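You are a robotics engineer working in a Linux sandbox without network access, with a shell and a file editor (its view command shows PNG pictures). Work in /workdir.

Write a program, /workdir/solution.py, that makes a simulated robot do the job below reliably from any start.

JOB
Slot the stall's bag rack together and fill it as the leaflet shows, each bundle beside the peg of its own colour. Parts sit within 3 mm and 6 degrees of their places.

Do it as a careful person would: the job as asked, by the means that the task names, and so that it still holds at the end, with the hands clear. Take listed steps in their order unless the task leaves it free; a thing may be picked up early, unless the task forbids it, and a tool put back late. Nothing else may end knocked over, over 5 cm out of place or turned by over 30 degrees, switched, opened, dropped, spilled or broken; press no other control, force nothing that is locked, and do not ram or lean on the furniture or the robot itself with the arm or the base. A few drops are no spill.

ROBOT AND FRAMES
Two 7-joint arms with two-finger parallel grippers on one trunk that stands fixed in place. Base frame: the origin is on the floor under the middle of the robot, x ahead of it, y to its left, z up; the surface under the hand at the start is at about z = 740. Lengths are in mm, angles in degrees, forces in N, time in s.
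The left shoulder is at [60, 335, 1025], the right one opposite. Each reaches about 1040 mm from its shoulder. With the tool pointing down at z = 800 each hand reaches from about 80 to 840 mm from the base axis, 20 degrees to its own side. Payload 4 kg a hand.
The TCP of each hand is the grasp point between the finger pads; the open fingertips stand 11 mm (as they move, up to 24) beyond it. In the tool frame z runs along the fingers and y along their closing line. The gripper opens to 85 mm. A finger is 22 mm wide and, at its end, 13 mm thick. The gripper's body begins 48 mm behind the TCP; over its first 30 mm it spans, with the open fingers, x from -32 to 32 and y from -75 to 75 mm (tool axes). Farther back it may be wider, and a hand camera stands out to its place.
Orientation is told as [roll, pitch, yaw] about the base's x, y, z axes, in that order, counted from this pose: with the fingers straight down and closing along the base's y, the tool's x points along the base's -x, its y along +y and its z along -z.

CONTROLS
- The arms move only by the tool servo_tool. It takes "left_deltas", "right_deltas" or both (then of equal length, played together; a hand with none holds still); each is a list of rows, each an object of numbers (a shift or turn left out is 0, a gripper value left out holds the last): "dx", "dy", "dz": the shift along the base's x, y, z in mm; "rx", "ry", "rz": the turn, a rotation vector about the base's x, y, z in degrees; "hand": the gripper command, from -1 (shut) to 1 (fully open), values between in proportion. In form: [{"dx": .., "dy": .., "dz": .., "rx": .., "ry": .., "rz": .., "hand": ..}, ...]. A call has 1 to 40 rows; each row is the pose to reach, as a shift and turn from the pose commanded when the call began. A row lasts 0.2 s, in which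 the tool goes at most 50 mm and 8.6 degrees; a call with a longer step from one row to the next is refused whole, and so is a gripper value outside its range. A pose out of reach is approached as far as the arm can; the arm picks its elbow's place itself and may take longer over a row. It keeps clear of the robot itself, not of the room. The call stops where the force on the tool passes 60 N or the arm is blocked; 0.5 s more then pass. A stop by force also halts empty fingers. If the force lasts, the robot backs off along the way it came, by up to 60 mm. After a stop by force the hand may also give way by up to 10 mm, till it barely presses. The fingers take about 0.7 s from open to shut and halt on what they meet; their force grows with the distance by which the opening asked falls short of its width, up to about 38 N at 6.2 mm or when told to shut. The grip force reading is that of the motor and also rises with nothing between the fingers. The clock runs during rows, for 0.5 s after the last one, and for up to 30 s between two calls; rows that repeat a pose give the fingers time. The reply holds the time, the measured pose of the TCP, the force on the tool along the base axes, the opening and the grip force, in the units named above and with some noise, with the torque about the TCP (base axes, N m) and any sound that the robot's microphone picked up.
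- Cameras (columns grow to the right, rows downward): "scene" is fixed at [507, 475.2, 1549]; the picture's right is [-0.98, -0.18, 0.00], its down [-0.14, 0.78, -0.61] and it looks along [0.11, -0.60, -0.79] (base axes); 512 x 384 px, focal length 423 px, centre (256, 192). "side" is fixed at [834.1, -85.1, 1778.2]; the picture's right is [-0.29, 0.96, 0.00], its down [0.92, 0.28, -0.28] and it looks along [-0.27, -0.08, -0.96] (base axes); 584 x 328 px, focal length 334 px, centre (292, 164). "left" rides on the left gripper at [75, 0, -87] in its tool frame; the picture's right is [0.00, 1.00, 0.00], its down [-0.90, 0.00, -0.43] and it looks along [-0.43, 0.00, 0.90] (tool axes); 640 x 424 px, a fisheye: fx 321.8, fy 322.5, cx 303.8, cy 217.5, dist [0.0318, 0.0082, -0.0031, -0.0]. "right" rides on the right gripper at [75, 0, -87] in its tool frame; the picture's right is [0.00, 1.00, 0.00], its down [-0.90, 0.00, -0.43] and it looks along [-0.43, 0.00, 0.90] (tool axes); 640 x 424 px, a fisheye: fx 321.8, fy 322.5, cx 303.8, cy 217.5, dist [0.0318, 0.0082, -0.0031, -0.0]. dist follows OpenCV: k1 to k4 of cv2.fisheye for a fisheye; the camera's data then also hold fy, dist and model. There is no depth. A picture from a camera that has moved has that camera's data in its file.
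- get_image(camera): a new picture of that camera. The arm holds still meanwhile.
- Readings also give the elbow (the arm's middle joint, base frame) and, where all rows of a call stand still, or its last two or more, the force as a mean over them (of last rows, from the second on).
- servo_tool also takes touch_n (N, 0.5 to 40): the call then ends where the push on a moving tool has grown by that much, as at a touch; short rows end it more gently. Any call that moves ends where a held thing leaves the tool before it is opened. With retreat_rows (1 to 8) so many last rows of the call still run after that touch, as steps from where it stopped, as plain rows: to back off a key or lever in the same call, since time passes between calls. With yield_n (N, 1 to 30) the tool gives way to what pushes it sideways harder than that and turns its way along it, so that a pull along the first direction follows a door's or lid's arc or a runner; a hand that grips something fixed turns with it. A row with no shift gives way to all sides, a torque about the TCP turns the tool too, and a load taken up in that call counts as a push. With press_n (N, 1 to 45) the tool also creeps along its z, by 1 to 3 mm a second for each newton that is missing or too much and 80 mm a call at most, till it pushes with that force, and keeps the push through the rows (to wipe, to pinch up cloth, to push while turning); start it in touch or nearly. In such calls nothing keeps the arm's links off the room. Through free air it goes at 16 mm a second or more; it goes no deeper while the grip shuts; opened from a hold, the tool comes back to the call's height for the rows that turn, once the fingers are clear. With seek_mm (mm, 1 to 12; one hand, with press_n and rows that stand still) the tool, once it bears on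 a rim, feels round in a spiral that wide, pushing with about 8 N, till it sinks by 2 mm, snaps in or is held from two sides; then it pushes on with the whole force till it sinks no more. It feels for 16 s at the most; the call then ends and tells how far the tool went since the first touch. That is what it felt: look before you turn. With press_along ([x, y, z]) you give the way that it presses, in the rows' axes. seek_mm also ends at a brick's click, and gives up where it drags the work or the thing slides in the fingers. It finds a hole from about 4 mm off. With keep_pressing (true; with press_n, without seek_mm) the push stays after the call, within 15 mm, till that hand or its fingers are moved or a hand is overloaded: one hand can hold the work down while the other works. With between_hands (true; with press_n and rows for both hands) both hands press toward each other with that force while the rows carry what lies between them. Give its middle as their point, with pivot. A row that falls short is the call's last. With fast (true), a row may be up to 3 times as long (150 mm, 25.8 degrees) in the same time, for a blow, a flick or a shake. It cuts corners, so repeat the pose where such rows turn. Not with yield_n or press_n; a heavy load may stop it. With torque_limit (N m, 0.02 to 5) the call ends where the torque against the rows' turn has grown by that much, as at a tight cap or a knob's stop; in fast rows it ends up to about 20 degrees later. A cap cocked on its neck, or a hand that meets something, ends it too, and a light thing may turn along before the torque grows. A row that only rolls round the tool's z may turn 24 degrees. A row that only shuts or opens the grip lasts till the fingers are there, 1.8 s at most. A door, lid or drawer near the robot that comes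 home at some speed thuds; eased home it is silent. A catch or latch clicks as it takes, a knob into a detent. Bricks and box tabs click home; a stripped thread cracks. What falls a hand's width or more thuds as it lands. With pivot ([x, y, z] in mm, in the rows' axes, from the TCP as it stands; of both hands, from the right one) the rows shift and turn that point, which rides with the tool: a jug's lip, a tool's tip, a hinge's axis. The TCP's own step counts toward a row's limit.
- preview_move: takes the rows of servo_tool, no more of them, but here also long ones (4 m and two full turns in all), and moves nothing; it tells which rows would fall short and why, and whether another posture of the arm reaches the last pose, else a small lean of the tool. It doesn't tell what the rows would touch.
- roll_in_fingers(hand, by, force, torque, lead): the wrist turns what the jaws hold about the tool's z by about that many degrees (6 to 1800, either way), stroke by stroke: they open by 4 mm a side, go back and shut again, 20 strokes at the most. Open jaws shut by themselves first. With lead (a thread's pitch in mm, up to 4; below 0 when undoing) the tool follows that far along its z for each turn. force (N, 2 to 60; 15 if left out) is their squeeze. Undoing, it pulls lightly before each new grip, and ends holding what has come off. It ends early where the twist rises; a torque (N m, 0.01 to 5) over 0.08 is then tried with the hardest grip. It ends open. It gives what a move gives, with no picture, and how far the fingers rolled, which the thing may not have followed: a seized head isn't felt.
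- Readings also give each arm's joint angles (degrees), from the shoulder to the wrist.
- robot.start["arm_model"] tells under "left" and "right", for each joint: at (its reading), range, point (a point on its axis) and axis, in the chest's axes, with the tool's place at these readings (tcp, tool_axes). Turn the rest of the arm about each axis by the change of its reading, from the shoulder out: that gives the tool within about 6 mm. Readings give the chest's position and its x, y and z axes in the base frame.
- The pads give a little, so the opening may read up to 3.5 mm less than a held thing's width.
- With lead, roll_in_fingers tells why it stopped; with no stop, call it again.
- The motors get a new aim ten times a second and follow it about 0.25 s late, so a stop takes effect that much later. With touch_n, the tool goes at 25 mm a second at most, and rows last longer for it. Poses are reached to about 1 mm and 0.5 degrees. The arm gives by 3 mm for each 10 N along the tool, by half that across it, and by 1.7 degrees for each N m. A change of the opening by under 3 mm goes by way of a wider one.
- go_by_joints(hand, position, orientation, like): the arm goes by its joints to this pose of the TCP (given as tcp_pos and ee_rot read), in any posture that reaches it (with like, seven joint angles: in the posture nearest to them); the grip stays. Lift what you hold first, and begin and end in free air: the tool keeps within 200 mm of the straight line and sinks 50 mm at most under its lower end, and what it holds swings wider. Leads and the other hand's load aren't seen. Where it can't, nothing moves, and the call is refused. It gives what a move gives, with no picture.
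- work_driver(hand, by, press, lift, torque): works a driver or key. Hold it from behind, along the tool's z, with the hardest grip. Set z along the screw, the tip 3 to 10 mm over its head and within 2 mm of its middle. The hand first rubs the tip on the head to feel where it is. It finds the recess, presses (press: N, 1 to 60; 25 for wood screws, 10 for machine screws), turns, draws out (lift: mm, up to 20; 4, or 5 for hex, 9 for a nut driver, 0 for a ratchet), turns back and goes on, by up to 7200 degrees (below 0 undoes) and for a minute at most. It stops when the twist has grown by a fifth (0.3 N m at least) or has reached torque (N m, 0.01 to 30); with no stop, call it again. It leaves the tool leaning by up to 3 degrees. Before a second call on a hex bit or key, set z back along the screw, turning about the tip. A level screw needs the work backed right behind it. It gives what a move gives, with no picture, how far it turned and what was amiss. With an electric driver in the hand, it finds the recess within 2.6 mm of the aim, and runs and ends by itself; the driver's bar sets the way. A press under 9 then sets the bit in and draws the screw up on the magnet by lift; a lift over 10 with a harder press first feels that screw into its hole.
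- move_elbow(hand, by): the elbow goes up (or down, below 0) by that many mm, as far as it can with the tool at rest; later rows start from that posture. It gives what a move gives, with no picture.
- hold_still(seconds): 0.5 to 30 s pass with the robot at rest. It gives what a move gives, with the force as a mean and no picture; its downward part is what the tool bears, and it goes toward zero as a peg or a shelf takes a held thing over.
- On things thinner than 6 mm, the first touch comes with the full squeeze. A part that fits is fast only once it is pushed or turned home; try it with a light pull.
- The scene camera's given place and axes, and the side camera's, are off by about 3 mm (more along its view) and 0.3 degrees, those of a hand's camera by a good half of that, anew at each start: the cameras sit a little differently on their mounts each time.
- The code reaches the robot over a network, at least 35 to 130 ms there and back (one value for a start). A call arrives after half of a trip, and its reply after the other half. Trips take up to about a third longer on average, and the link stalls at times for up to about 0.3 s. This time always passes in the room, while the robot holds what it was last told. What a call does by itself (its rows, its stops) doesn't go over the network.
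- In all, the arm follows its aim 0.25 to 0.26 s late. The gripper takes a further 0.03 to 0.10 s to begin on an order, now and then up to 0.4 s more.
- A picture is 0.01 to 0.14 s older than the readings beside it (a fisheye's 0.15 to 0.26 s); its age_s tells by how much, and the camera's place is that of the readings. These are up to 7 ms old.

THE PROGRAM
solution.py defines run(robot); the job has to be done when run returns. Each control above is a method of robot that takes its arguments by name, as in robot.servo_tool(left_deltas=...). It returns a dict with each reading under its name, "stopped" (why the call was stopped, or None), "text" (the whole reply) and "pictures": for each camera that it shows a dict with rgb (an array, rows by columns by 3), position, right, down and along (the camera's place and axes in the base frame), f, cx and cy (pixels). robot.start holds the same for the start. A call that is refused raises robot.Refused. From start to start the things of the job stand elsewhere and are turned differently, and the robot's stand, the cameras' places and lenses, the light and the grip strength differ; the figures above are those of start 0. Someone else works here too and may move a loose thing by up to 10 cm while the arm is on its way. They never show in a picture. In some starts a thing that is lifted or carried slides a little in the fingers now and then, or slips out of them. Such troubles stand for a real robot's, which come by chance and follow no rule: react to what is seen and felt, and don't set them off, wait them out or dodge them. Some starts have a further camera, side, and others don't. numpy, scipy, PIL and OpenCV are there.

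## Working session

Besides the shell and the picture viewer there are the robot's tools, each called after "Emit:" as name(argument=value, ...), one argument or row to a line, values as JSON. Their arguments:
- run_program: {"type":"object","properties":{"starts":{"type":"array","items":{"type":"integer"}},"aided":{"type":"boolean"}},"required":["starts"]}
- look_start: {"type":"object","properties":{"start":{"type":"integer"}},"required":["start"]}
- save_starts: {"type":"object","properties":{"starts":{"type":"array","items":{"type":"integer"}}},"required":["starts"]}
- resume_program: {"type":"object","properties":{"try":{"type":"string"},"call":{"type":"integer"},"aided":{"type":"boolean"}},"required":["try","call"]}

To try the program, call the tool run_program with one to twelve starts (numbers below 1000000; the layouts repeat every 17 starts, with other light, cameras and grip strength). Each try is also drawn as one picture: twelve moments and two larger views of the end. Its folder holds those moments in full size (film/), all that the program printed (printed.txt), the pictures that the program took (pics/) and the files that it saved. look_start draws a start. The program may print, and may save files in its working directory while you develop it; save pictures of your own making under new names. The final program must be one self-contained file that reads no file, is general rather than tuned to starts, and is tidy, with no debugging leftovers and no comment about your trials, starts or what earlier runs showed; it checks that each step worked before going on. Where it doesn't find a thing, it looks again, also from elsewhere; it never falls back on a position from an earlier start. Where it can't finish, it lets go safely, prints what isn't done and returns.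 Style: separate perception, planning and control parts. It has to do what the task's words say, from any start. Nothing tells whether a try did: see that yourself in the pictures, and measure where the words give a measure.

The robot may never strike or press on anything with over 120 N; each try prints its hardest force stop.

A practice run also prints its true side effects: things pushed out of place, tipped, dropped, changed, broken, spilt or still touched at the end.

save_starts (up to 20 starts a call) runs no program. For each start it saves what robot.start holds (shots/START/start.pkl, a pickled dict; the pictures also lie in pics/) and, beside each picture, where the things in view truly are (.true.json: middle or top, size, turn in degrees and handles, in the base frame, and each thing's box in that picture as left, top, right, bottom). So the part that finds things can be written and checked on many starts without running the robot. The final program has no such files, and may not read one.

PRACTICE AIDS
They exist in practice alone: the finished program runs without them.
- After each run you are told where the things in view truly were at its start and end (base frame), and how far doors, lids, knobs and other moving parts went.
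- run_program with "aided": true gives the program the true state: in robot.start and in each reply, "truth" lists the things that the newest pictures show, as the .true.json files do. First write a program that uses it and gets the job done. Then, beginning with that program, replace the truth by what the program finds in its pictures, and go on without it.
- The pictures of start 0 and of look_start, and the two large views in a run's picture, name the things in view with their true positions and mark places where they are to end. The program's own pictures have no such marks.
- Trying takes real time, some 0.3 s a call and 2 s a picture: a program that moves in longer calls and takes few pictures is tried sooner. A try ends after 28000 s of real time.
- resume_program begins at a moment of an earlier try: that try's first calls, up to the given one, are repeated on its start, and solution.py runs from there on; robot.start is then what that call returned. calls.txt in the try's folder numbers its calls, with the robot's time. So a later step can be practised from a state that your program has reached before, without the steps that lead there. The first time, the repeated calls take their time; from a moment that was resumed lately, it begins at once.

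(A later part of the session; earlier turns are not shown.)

```bash
cd /workdir; ls -la . src dev; wc -l src/*.py; cat src/10_geom.py src/20_shapes.py
```

```text
.:
total 108
drwxr-xr-x  9 agent agent  4096 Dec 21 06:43 .
drwxr-xr-x 22 root  root   4096 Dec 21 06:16 ..
drwxr-xr-x  2 agent agent  4096 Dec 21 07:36 dev
drwxr-xr-x  2 agent agent  4096 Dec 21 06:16 pics
drwxr-xr-x 22 agent agent  4096 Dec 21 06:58 runs
drwxr-xr-x 19 agent agent  4096 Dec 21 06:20 shots
-rw-r--r--  1 agent agent 65763 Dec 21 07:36 solution.py
drwxr-xr-x  2 agent agent  4096 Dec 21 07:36 src
drwxr-xr-x  3 agent agent  4096 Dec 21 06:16 start0
-rw-r--r--  1 agent agent   671 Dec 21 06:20 tt.py
drwxr-xr-x  2 agent agent  4096 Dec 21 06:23 v

dev:
total 4028
drwxr-xr-x 2 agent agent    4096 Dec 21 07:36 .
drwxr-xr-x 9 agent agent    4096 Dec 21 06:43 ..
-rw-r--r-- 1 agent agent    1432 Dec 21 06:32 arm_model0.txt
-rw-r--r-- 1 agent agent    3823 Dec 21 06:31 ba.py
-rw-r--r-- 1 agent agent    2116 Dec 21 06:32 ba2.py
-rw-r--r-- 1 agent agent    2678 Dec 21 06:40 ba3.py
-rw-r--r-- 1 agent agent     255 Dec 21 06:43 build.py
-rw-r--r-- 1 agent agent     332 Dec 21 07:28 d1.py
-rw-r--r-- 1 agent agent     507 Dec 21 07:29 d2.py
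-rw-r--r-- 1 agent agent    1172 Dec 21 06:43 dbg.py
-rw-r--r-- 1 agent agent    2167 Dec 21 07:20 f1.py
-rw-r--r-- 1 agent agent    1803 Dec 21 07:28 f2.py
-rw-r--r-- 1 agent agent    2216 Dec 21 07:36 f3.py
-rw-r--r-- 1 agent agent 1294059 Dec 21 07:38 lay0.pkl
-rw-r--r-- 1 agent agent    3687 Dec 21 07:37 lay1.pkl
-rw-r--r-- 1 agent agent    3687 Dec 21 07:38 lay10.pkl
-rw-r--r-- 1 agent agent    3687 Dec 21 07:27 lay11.pkl
-rw-r--r-- 1 agent agent    3687 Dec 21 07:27 lay12.pkl
-rw-r--r-- 1 agent agent    3687 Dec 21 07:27 lay13.pkl
-rw-r--r-- 1 agent agent    3687 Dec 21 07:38 lay14.pkl
-rw-r--r-- 1 agent agent 1294059 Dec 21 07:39 lay15.pkl
-rw-r--r-- 1 agent agent    3687 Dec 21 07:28 lay16.pkl
-rw-r--r-- 1 agent agent    3687 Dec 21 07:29 lay2.pkl
-rw-r--r-- 1 agent agent    3687 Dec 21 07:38 lay3.pkl
-rw-r--r-- 1 agent agent 1294059 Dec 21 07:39 lay4.pkl
-rw-r--r-- 1 agent agent    3687 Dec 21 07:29 lay5.pkl
-rw-r--r-- 1 agent agent    3687 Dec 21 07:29 lay6.pkl
-rw-r--r-- 1 agent agent    3687 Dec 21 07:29 lay7.pkl
-rw-r--r-- 1 agent agent    3687 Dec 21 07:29 lay8.pkl
-rw-r--r-- 1 agent agent    3687 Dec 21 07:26 lay9.pkl
-rw-r--r-- 1 agent agent    1623 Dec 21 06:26 lib0.py
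-rw-r--r-- 1 agent agent     291 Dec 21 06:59 o1.py
-rw-r--r-- 1 agent agent    2390 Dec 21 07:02 o2.py
-rw-r--r-- 1 agent agent     306 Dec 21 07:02 o3.py
-rw-r--r-- 1 agent agent     499 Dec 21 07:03 o4.py
-rw-r--r-- 1 agent agent     538 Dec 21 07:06 o5.py
-rw-r--r-- 1 agent agent    1785 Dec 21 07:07 o6.py
-rw-r--r-- 1 agent agent     303 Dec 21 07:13 p1.py
-rw-r--r-- 1 agent agent    1102 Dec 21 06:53 run_survey.py
-rw-r--r-- 1 agent agent   65764 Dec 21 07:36 sol.py
-rw-r--r-- 1 agent agent     919 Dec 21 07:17 sv.py
-rw-r--r-- 1 agent agent    1220 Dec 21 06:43 t1.py
-rw-r--r-- 1 agent agent    2726 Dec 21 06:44 t2.py
-rw-r--r-- 1 agent agent     865 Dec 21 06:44 t3.py
-rw-r--r-- 1 agent agent     800 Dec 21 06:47 t4.py
-rw-r--r-- 1 agent agent    1967 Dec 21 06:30 vw.py

src:
total 92
drwxr-xr-x 2 agent agent  4096 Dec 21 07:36 .
drwxr-xr-x 9 agent agent  4096 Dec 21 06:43 ..
-rw-r--r-- 1 agent agent   565 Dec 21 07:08 00_head.py
-rw-r--r-- 1 agent agent  5013 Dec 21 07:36 10_geom.py
-rw-r--r-- 1 agent agent  8762 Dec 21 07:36 20_shapes.py
-rw-r--r-- 1 agent agent 11009 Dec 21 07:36 30_vision.py
-rw-r--r-- 1 agent agent 15636 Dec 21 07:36 35_find.py
-rw-r--r-- 1 agent agent  4431 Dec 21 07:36 40_scene.py
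-rw-r--r-- 1 agent agent  4925 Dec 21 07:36 50_reach.py
-rw-r--r-- 1 agent agent 12228 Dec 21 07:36 55_plan.py
-rw-r--r-- 1 agent agent  3195 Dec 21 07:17 60_control.py
   16 src/00_head.py
  143 src/10_geom.py
  170 src/20_shapes.py
  211 src/30_vision.py
  281 src/35_find.py
   93 src/40_scene.py
   95 src/50_reach.py
  222 src/55_plan.py
   70 src/60_control.py
 1301 total

# ======================================================================================================
# Geometry
# ======================================================================================================

X, Y, Z = np.eye(3)


def shift(x=0.0, y=0.0, z=0.0):
    pose = np.eye(4)
    pose[:3, 3] = x, y, z
    return pose


def turn(axis, degrees=1.0):
    pose = np.eye(4)
    pose[:3, :3] = Rotation.from_rotvec(np.multiply(axis, degrees), degrees=True).as_matrix()
    return pose


def twist(six):
    return shift(*six[:3]) @ turn(six[3:])


def untwist(pose):
    return np.r_[pose[:3, 3], Rotation.from_matrix(pose[:3, :3]).as_rotvec(degrees=True)]


def level(x, y, z, yaw=0.0):
    return shift(x, y, z) @ turn(Z, yaw)


def inv(pose):
    return np.linalg.inv(pose)


def apply(pose, points):
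    return np.asarray(points, float) @ np.swapaxes(pose[..., :3, :3], -1, -2) + (
        pose[:3, 3] if pose.ndim == 2 else pose[..., None, :3, 3])


def place_of(pose):
    return pose[..., :3, 3]


def yaw_of(pose):
    return float(np.degrees(np.arctan2(pose[1, 0], pose[0, 0])))


def length(vectors):
    return np.linalg.norm(vectors, axis=-1)


def unit(vectors):
    return vectors / np.maximum(length(vectors), 1e-9)[..., None]


def angle(a, b):
    return np.degrees(np.arccos(np.clip(np.sum(unit(a) * unit(b), -1), -1, 1)))


def wrap(degrees):
    return (degrees + 180.0) % 360.0 - 180.0


def distance(a, b):
    return float(length(place_of(a) - place_of(b)))


def swing(a, b):
    """The shortest turn that takes direction a to direction b, as a rotation vector."""
    return unit(np.cross(a, b)) * angle(a, b)


class Boxes:
    """A set of oriented boxes, for clearances and lines of sight."""

    def __init__(self, poses=(), halves=()):
        self.poses = np.reshape(poses, (-1, 4, 4)).astype(float)
        self.halves = np.reshape(halves, (-1, 3)).astype(float)

    @classmethod
    def spanning(cls, *spans):
        """Boxes given as (x0, x1, y0, y1, z0, z1)."""
        spans = np.reshape(spans, (-1, 3, 2))
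        return cls([shift(*s.mean(1)) for s in spans], abs(spans[..., 1] - spans[..., 0]) / 2)

    @classmethod
    def bar(cls, a, b, half):
        return cls([shift(*(a + b) / 2) @ turn(swing(Z, b - a))], [(half, half, length(b - a) / 2 + half)])

    def __add__(self, other):
        return Boxes(np.concatenate([self.poses, other.poses]), np.concatenate([self.halves, other.halves]))

    def at(self, pose):
        return Boxes(pose @ self.poses, self.halves)

    def near(self, point, reach):
        keep = self.distances(point[None])[0] < reach
        return Boxes(self.poses[keep], self.halves[keep])

    def grown(self, by):
        return Boxes(self.poses, np.maximum(self.halves + by, 0.05))

    def corners(self):
        signs = np.array(list(itertools.product((-1, 1), repeat=3)))
        return apply(self.poses, signs * self.halves[:, None]).reshape(-1, 3)

    def local(self, points):
        """Points in every box's own axes: points by boxes by 3."""
        axes = self.poses[:, :3, :3]
        turned = points @ axes.transpose(1, 0, 2).reshape(3, -1)
        return turned.reshape(len(points), len(axes), 3) - np.einsum('bi,bij->bj', place_of(self.poses), axes)

    def distances(self, points):
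        return length(np.maximum(abs(self.local(points)) - self.halves, 0))

    def hide(self, eye, points):
        """Which of the points cannot be seen from the eye."""
        start = self.local(eye[None])
        ray = self.local(points) - start
        ray = np.where(abs(ray) < 1e-9, 1e-9, ray)
        a, b = (-self.halves - start) / ray, (self.halves - start) / ray
        enter, leave = np.minimum(a, b).max(2), np.maximum(a, b).min(2)
        return ((enter < leave) & (enter < 1) & (enter > 0)).any(1)

    def gaps(self, poses, others, limit=25.0):
        """Clearance from the other boxes, up to limit, with this set carried to each of the poses."""
        mine = (poses[:, None] @ self.poses).reshape(-1, 4, 4)
        halves = np.tile(self.halves, (len(poses), 1))
        extent = (abs(mine[:, :3, :3]) @ halves[..., None])[:, None, :, 0] + limit
        extent = extent + (abs(others.poses[:, :3, :3]) @ others.halves[..., None])[..., 0]
        i, j = np.nonzero((abs(place_of(mine)[:, None] - place_of(others.poses)) < extent).all(2))
        axes_a, axes_b = mine[i, :3, :3].transpose(0, 2, 1), others.poses[j, :3, :3].transpose(0, 2, 1)
        crossed = unit(np.cross(axes_a[:, :, None], axes_b[:, None]).reshape(-1, 9, 3) + 1e-7 * axes_a[:, :1])
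        axes = np.concatenate([axes_a, axes_b, crossed], 1)
        apart = abs(axes @ (place_of(others.poses[j]) - place_of(mine[i]))[..., None])
        apart -= abs(axes @ mine[i, :3, :3]) @ halves[i, :, None]
        apart -= abs(axes @ others.poses[j, :3, :3]) @ others.halves[j, :, None]
        result = np.full(len(poses), limit)
        np.minimum.at(result, i // len(self.halves), apart[..., 0].max(1, initial=-1e9))
        return result


# ======================================================================================================
# The kit and the gripper
# ======================================================================================================

def segment(a, b, spacing=8.0):
    """Samples along a straight edge: rows of a point and the edge's direction."""
    a, b = np.asarray(a, float), np.asarray(b, float)
    count = max(2, int(round(length(b - a) / spacing)))
    inset = min(0.35, 2.0 / length(b - a))
    along = np.linspace(inset, 1 - inset, count)[:, None]
    return np.hstack([a + along * (b - a), np.tile(unit(b - a), (count, 1))])


def loop(corners, spacing=8.0):
    return np.vstack([segment(a, b, spacing) for a, b in zip(corners, np.roll(corners, -1, 0))])


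def rectangle(x0, x1, y0, y1, z, spacing=8.0):
    return loop([(x0, y0, z), (x1, y0, z), (x1, y1, z), (x0, y1, z)], spacing)


def circle(x, y, z, radius, count=10):
    a = np.arange(count) * 2 * np.pi / count
    return np.c_[x + radius * np.cos(a), y + radius * np.sin(a), z + 0 * a, -np.sin(a), np.cos(a), 0 * a]


def prism(outline, thickness, spacing=8.0):
    """The edges of an outline in the x-z plane that is extruded along y."""
    half = thickness / 2
    faces = [loop([(x, y, z) for x, z in outline], spacing) for y in (-half, half)]
    return np.vstack(faces + [segment((x, -half, z), (x, half, z), 3.0) for x, z in outline])


def notched(width, height, slots=(), slot_width=6.4, depth=0.0):
    """A plate's outline with slots cut from its top edge (depth > 0) or its bottom edge (depth < 0)."""
    w, h = width / 2, height / 2 * (-1 if depth < 0 else 1)
    outline = [(w, h), (w, -h), (-w, -h), (-w, h)]
    for x in slots:
        x0, x1 = x - slot_width / 2, x + slot_width / 2
        outline += [(x0, h), (x0, h - depth), (x1, h - depth), (x1, h)]
    return outline


class Shape:
    """A thing's model: the boxes that it fills and the edges that it shows."""

    def __init__(self, name, boxes, lines):
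        self.name, self.boxes, self.lines = name, boxes, lines
        corners = boxes.corners()
        self.size = corners.max(0) - corners.min(0)

    def edges(self, eye):
        """The edge samples that the thing itself leaves in sight of an eye, given in its own frame."""
        return self.lines[~self.boxes.grown(-0.4).hide(eye, self.lines[:, :3])]


class PegShape(Shape):
    """A round head on a stem; the origin is the middle of the head and the stem points along -z."""
    RADIUS, HALF, STEM_RADIUS, TIP = 9.5, 10.0, 4.0, -24.0

    def __init__(self):
        boxes = Boxes.spanning((-8.5, 8.5, -8.5, 8.5, -self.HALF, self.HALF), (-4, 4, -4, 4, self.TIP, -self.HALF))
        super().__init__('peg', boxes, np.zeros((0, 6)))
        self.size = np.array([19.0, 19.0, 34.0])

    def edges(self, eye):
        head = self.outline(eye, self.RADIUS, -self.HALF, self.HALF, 1.0)
        stem = self.outline(eye, self.STEM_RADIUS, self.TIP, -self.HALF, 0.5)
        ray = eye - stem[:, :3]
        sight = stem[:, None, :3] + np.linspace(1, 30, 20)[:, None] * unit(ray)[:, None]
        hidden = ((length(sight[..., :2]) < self.RADIUS + 0.5) & (abs(sight[..., 2]) < self.HALF)).any(1)
        return np.vstack([head, stem[~hidden & (stem[:, 2] < -self.HALF - 1)]])

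    @staticmethod
    def outline(eye, radius, low, high, bevel):
        toward = np.arctan2(eye[1], eye[0])
        spread = np.arccos(min(1.0, radius / max(length(eye[:2]), 1e-6)))
        rows = []
        for z, outward in ((low, -1), (high, 1)):
            rim = circle(0, 0, z - outward * bevel * 0.4, radius - bevel * 0.4, int(radius * 2))
            facing = rim[:, :2] @ eye[:2] > radius ** 2
            rows.append(rim[facing != ((eye[2] - z) * outward > 0)])
        if spread > 0.3:
            for a in (toward - spread, toward + spread):
                x, y = radius * np.cos(a), radius * np.sin(a)
                rows.append(segment((x, y, low), (x, y, high), 3.0))
        return np.vstack(rows)


def plate(name, width, thickness, height, **slots):
    boxes = Boxes([np.eye(4)], [(width / 2, thickness / 2, height / 2)])
    return Shape(name, boxes, prism(notched(width, height, **slots), thickness))


COLOURS = ('red', 'green', 'purple', 'orange')        # from the sign's end to the front, as on the leaflet
# Paints, by hue, least saturation and how far brightness makes up for saturation (see tones_of).
PAINTS = {'red': (10, 0.45, 0), 'green': (-147, 0.3, 0), 'purple': (68, 0.33, 0), 'orange': (-54, 0.54, 0.7),
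          'teal': (172, 0.22, 0), 'wood': (-52, 0.13, 0)}
WALL_Y = (96.0, 48.0, 0.0, -48.0, -96.0)
BAY_Y = (72.0, 24.0, -24.0, -72.0)
GROOVE_X, PEG_X, POST_X, POST_Y = 88.5, 122.0, 60.0, 132.0
BASE_HEIGHT, BAR_HEIGHT, SOCKET_DEPTH, SIGN_SLOT = 22.0, 20.0, 14.0, 26.0
TABLE, STAND_FLOOR = 740.0, 6.0
WORKSPACE = (180, 980, -700, 560)
BAR_HOLES = (-130.0, -78.0, -26.0, 26.0)
BAR_POSTS = (78.0, 130.0)

SIDE = plate('side', 228, 6, 68, slots=WALL_Y[::-1], slot_width=7.0, depth=27.0)
WALL = plate('wall', 208, 6, 64, slots=(-GROOVE_X, GROOVE_X), depth=-27.0)
SIGN = plate('sign', 200, 4, 70)
POST = plate('post', 16, 16, 140)
POST.lines = np.vstack([POST.lines] + [segment((-8, y, 70), (8, y, 70), 4.0) for y in (-2.6, 2.6)])
BUNDLE = plate('bundle', 163, 34, 103)
BUNDLE.lines = np.vstack([BUNDLE.lines] + [segment((x, -17, 51.5), (x, 17, 51.5), 3.0) for x in (-15, 15)])
PEG = PegShape()

# The rack's frame lies on the base's top face, midway between the grooves: x toward the pegs, y toward the sign.
BASE_OUTLINE = (-107.75, 138.25, -126.0, 152.0)
BASE = Shape('base', Boxes.spanning((*BASE_OUTLINE, -BASE_HEIGHT, 0)), np.vstack(
    [rectangle(*BASE_OUTLINE, 0, 16.0)]
    + [rectangle(x - 3.2, x + 3.2, -114.2, 114.2, 0, 10.0) for x in (-GROOVE_X, GROOVE_X)]
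    + [rectangle(x - 8.2, x + 8.2, POST_Y - 8.2, POST_Y + 8.2, 0, 4.0) for x in (-POST_X, POST_X)]
    + [circle(PEG_X, y, 0, 4.2) for y in BAY_Y]))
# The bar in which the pegs and posts are kept; its frame lies on its top face with x toward the posts.
BAR = Shape('bar', Boxes.spanning((-154, 154, -20, 20, -BAR_HEIGHT, 0)), np.vstack(
    [rectangle(-154, 154, -20, 20, 0, 14.0)] + [segment((x, -18, 0), (x, 18, 0), 2.5) for x in (-154, 154)]
    + [circle(x, 0, 0, 4.2) for x in BAR_HOLES]))

# The plates' stand; its frame lies on the table, with x along the plates.
STAND = Shape('stand', Boxes.spanning((-76, 76, -165, 165, 0, 20)), np.zeros((0, 6)))
# The leaflet's board; its frame lies midway on its foot, with z up the board and x out of its back.
LEAFLET = Shape('leaflet', Boxes.spanning((0, 4, -210, 210, 0, 300)),
                loop([(0, -210, 0), (0, 210, 0), (0, 210, 300), (0, -210, 300)], 14.0))
LEAFLET_LEAN = 30.0

# The edges of the open finger pads in the tool frame, by which a hand's camera is located on its mount.
PADS = Shape('pads', Boxes.spanning((0, 1, 0, 1, -301, -300)), np.vstack([
    segment(np.multiply(a, (1, side, 1)), np.multiply(b, (1, side, 1)), spacing)
    for side in (-1, 1) for a, b, spacing in (
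        ((11, 42.9, -24), (11, 42.9, 8), 3), ((11, 49.6, -24), (11, 49.6, 8), 3),
        ((11, 42.9, 10.2), (11, 49.6, 10.2), 1.2), ((11, 42.9, -26.7), (11, 49.6, -26.7), 1.2),
        ((9, 42.6, 10.2), (-8, 42.6, 10.2), 2), ((-10.1, 42.6, -22), (-10.1, 42.6, 6), 3))]))
CAMERA_MOUNT = shift(75, 0, -87) @ turn(Y, -25.5) @ turn(Z, 90)
DOWN = turn(Y, 180)                                   # the tool's axes with the fingers straight down


def finger_reach(width):
    """How far the fingertips stand beyond the TCP at an opening."""
    return float(np.interp(width, (0, 20, 35, 47, 65, 85), (24.0, 23.6, 22.5, 21.0, 17.3, 11.0)))


def gripper_boxes(width):
    """The hand at an opening, in the tool frame."""
    y, tip = width / 2, finger_reach(width)
    pairs = [(-11, 11, y, y + 13, tip - 45, tip),                      # finger
             (-13, 13, y + 3, y + 32, tip - 57, tip - 43),             # its lever
             (-19.5, 19.5, min(y + 3, 6), y + 17, -60, tip - 45),      # inner link
             (-15, 15, 57, 75, -95, -36),                              # outer link
             (-30, 30, 20, 40, -100, -62)]
    mirrored = [(x0, x1, -y1, -y0, z0, z1) for x0, x1, y0, y1, z0, z1 in pairs]
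    return Boxes.spanning(*pairs, *mirrored,
                          (-30, 30, -24, 24, -100, -49),               # palm
                          (-15, 15, -57, 57, -95, -72),
                          (-38, 38, -38, 38, -310, -100),              # wrist
                          (-54, -29, -17, 17, -122, -82),
                          (38, 99, -16, 16, -128, -90),                # camera
                          (63, 90, -16, 16, -90, -83),
                          (35, 82, -46, 46, -180, -128))
```

```bash
cd /workdir; cat src/30_vision.py
```

```text
# ======================================================================================================
# Perception: pictures and model fitting
# ======================================================================================================

def sample(image, pixels):
    """Bilinear look-up at any array of (column, row) pairs."""
    flat = pixels.reshape(-1, 2).astype(np.float32)
    padded = np.pad(flat, ((0, -len(flat) % 1024 + 1024), (0, 0))).reshape(-1, 1024, 2)
    values = cv2.remap(image, padded, None, cv2.INTER_LINEAR, borderMode=cv2.BORDER_REPLICATE)
    return values.reshape(-1, *image.shape[2:])[:len(flat)].reshape(pixels.shape[:-1] + image.shape[2:])


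def tones_of(rgb):
    """Log red over green, log blue over green and log brightness, each counted from the table's."""
    logs = np.log(cv2.GaussianBlur(rgb, (0, 0), 0.7) + 8)
    tones = np.dstack([logs[..., 0] - logs[..., 1], logs[..., 2] - logs[..., 1], logs.max(2)])
    few, table = tones[::4, ::4].reshape(-1, 3), np.array([0.08, -0.17, 5.15])
    for reach in (0.16, 0.09):
        near = (length(few[:, :2] - table[:2]) < reach) & (abs(few[:, 2] - table[2]) < 0.45)
        if near.mean() > 0.04:
            table = np.median(few[near], 0)
    tones[..., 2] += 0.2 * ramp(rgb.max(2), 245, 253)                  # clipped pixels are brighter than they read
    return (tones - table).astype(np.float32)


def ramp(values, zero, one):
    return np.clip((values - zero) / (one - zero), 0, 1).astype(np.float32)


def paint_in(tones, colour, faint=False):
    """How likely tones are to show a paint; faint also accepts it mixed with white."""
    hue, least, gloss = PAINTS[colour]
    off_hue = abs(wrap(np.degrees(np.arctan2(tones[..., 1], tones[..., 0])) - hue))
    saturation = length(tones[..., :2])
    vivid = ramp(saturation + gloss * tones[..., 2], least - 0.07, least + 0.07)
    if faint:
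        vivid = ramp(saturation, 0.07, 0.15) * ramp(tones[..., 2], -0.15, 0.05)
    return ramp(off_hue, 32, 22) * vivid * ramp(tones[..., 2], -1.6, -1.3)


class Shot:
    """One picture, with its camera and the parts of the robot that stand in its way."""

    def __init__(self, picture, robot_boxes=Boxes(), pose=None):
        self.rgb = np.asarray(picture['rgb'], np.float32)
        self.focal = np.array([picture['f'], picture.get('fy', picture['f'])], float)
        self.centre = np.array([picture['cx'], picture['cy']], float)
        self.fisheye = np.array(picture['dist'], float) if picture.get('model') == 'fisheye' else None
        if pose is None:
            axes = np.stack([picture['right'], picture['down'], picture['along']], 1)
            pose = shift(*picture['position']) @ turn(Rotation.from_matrix(axes).as_rotvec(degrees=True))
        self.pose = pose
        apart = robot_boxes.distances(self.eye[None])[0] > 12
        self.robot_boxes = Boxes(robot_boxes.poses[apart], robot_boxes.halves[apart])
        tone = cv2.GaussianBlur(np.log(self.rgb + 40), (0, 0), 0.6)
        gx, gy = (cv2.Sobel(tone, cv2.CV_32F, dx, 1 - dx, scale=0.125) for dx in (1, 0))
        self.gradient = np.dstack([gx, gy]).reshape(*tone.shape[:2], 2, 3)
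        self.tensor = np.dstack([(gx * gx).sum(2), (gx * gy).sum(2), (gy * gy).sum(2)])
        self.tones, self.paints = tones_of(self.rgb), {}

    @property
    def eye(self):
        return place_of(self.pose)

    def project(self, points):
        """Pixels of points in the base frame, and whether they lie within the picture."""
        local = (points - self.eye) @ self.pose[:3, :3]
        across, depth = length(local[..., :2]), local[..., 2]
        if self.fisheye is None:
            scale = 1 / np.maximum(depth, 1e-3)
        else:
            theta = np.arctan2(across, depth)
            k, t = self.fisheye, theta * theta
            scale = theta * (1 + t * (k[0] + t * (k[1] + t * (k[2] + t * k[3])))) / np.maximum(across, 1e-9)
        pixels = self.centre + self.focal * local[..., :2] * scale[..., None]
        size = np.array(self.rgb.shape[1::-1])
        return pixels, ((pixels > 3) & (pixels < size - 4)).all(-1) & (depth > 0.5 * across)

    def rays(self, pixels):
        """Directions in the base frame of the rays through pixels."""
        flat = (np.asarray(pixels, float) - self.centre) / self.focal
        radius = length(flat)[..., None]
        if self.fisheye is None:
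            theta = np.arctan(radius)
        else:
            angles = np.linspace(0, 1.3, 200)
            theta = np.interp(radius, angles * np.polyval([*self.fisheye[::-1], 1], angles ** 2), angles)
        return np.concatenate([unit(flat) * np.sin(theta), np.cos(theta)], -1) @ self.pose[:3, :3].T

    def covered(self, boxes):
        """A mask of the pixels on which the boxes lie."""
        mask = np.zeros(self.rgb.shape[:2], np.uint8)
        corners = boxes.corners().reshape(-1, 8, 3)
        shares = np.linspace(0, 1, 7)[:, None, None, None]
        ends = [corners[:, [a for a in range(8) for bit in (1, 2, 4) if not a & bit]],
                corners[:, [a | bit for a in range(8) for bit in (1, 2, 4) if not a & bit]]]
        for points in np.moveaxis(ends[0] + shares * (ends[1] - ends[0]), 0, 1).reshape(len(corners), 84, 3):
            points = points[angle(points - self.eye, self.pose[:3, 2]) < 76]
            if len(points) > 2:
                cv2.fillConvexPoly(mask, cv2.convexHull(np.round(self.project(points)[0]).astype(np.int32)), 1)
        return mask > 0

    @cached_property
    def masked(self):
        return self.covered(self.robot_boxes)

    def paint(self, colour):
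        if colour not in self.paints:
            self.paints[colour] = paint_in(self.tones, colour)
        return self.paints[colour]

    def sees(self, points, blockers=Boxes()):
        return self.project(points)[1] & ~(self.robot_boxes + blockers).hide(self.eye, points)

    def edge_normals(self, points, directions):
        pixels, inside = self.project(points)
        along = unit(self.project(points + 0.2 * directions)[0] - pixels)
        return pixels, np.stack([-along[..., 1], along[..., 0]], -1), inside

    def edge_strength(self, pixels, normals):
        """How clearly the picture shows an edge across the normals, from 0 to 1."""
        xx, xy, yy = np.moveaxis(sample(self.tensor, pixels), -1, 0)
        nx, ny = normals[..., 0], normals[..., 1]
        across = np.maximum(xx * nx * nx + 2 * xy * nx * ny + yy * ny * ny, 0)
        clear = np.maximum(np.sqrt(across) - 1.5 * np.sqrt(np.maximum(xx + yy - across, 0)), 0)
        return clear ** 2 / (clear ** 2 + 0.04 ** 2)

    def nearest_edges(self, pixels, normals, reach):
        """Offsets along the normals to the likeliest edges within reach (pixels), and their strengths."""
        steps = np.arange(-reach - 0.5, reach + 0.6, 0.5)
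        spots = pixels[:, None] + steps[:, None] * normals[:, None]
        slope = sum(sample(np.ascontiguousarray(self.gradient[:, :, k]), spots) * normals[:, k, None, None]
                    for k in (0, 1))
        slope = length(slope)
        before, here, after = slope[:, :-2], slope[:, 1:-1], slope[:, 2:]
        strength = self.edge_strength(spots[:, 1:-1], normals[:, None]) * ((here >= before) & (here > after))
        rows = np.arange(len(pixels))
        best = np.argmax(strength * here ** 0.3 * np.exp(-(steps[1:-1] / reach) ** 2), 1)
        a, b, c = before[rows, best], here[rows, best], after[rows, best]
        return steps[1 + best] + 0.25 * (a - c) / np.minimum(a - 2 * b + c, -1e-9), strength[rows, best]


@dataclass
class Match:
    """A fitted pose; support is the share of the edges in sight that the pictures confirm."""
    pose: np.ndarray
    support: float
    count: int

    def holds(self, support=0.45, count=12):
        return self.support >= support and self.count >= count


def edges_in_sight(shape, pose, shot, blockers):
    lines = shape.edges(apply(inv(pose), shot.eye))
    return lines[shot.sees(apply(pose, lines[:, :3]), blockers)]


def edge_scores(shape, poses, shots, blockers=Boxes(), most=120):
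    """Mean edge strength for each of many poses that lie close to the first of them."""
    total, count = np.zeros(len(poses)), np.full(len(poses), 4.0)
    for shot in shots:
        lines = edges_in_sight(shape, poses[0], shot, blockers)
        lines = lines[::len(lines) // most + 1]
        directions = lines[:, 3:] @ poses[:, :3, :3].transpose(0, 2, 1)
        pixels, normals, inside = shot.edge_normals(apply(poses, lines[:, :3]), directions)
        total += (shot.edge_strength(pixels, normals) * inside).sum(1)
        count += inside.sum(1)
    return total / count


def sweep(shape, pose, shots, spans, steps, blockers=Boxes()):
    """The best pose on a grid of shifts and turns (six spans and steps, in the thing's own axes)."""
    axes = [np.arange(-(span // step), span // step + 1) * step for span, step in zip(spans, steps)]
    grid = np.array(sorted(itertools.product(*axes), key=lambda six: sum(map(abs, six))), float)
    moves = np.tile(np.eye(4), (len(grid), 1, 1))
    moves[:, :3, 3], moves[:, :3, :3] = grid[:, :3], Rotation.from_rotvec(grid[:, 3:], degrees=True).as_matrix()
    scores = edge_scores(shape, pose @ moves, shots, blockers)
    return pose @ moves[np.argmax(scores - 0.02 * length(grid / np.maximum(spans, 1e-9)))]


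def fit(shape, pose, shots, slack, blockers=Boxes(), reaches=(4, 3, 2, 1.5), prior=None):
    """Pull a model's edges onto the pictures' edges; slack is how far each of its six freedoms may stray."""
    prior = pose if prior is None else prior
    stiffness = 1 / np.maximum(slack, 1e-4) ** 2
    support, count = 0.0, 0
    for reach in reaches:
        rows, offsets, strengths = [], [], []
        for shot in shots:
            lines = edges_in_sight(shape, pose, shot, blockers)
            if len(lines):
                pixels, normals, _ = shot.edge_normals(apply(pose, lines[:, :3]), lines[:, 3:] @ pose[:3, :3].T)
                nudged = np.array([pose @ twist(six) for six in 0.01 * np.eye(6)])
                rows.append(np.sum((shot.project(apply(nudged, lines[:, :3]))[0] - pixels) * normals, 2).T / 0.01)
                offset, strength = shot.nearest_edges(pixels, normals, reach)
                offsets.append(offset)
                strengths.append(strength)
        if not rows:
            break
        rows, offsets, strengths = np.vstack(rows), np.concatenate(offsets), np.concatenate(strengths)
        strayed, step = untwist(inv(prior) @ pose), np.zeros(6)
        for _ in range(6):
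            weights = strengths / (1 + ((offsets - rows @ step) / (0.4 * reach)) ** 2) ** 2
            step = np.linalg.solve(rows.T @ (rows * weights[:, None]) + np.diag(stiffness),
                                   rows.T @ (weights * offsets) - stiffness * strayed)
        pose = pose @ twist(step)
        count = len(offsets)
        support = float(np.mean((strengths > 0.2) & (abs(offsets - rows @ step) < 1.3)))
    return Match(pose, support, count)
```

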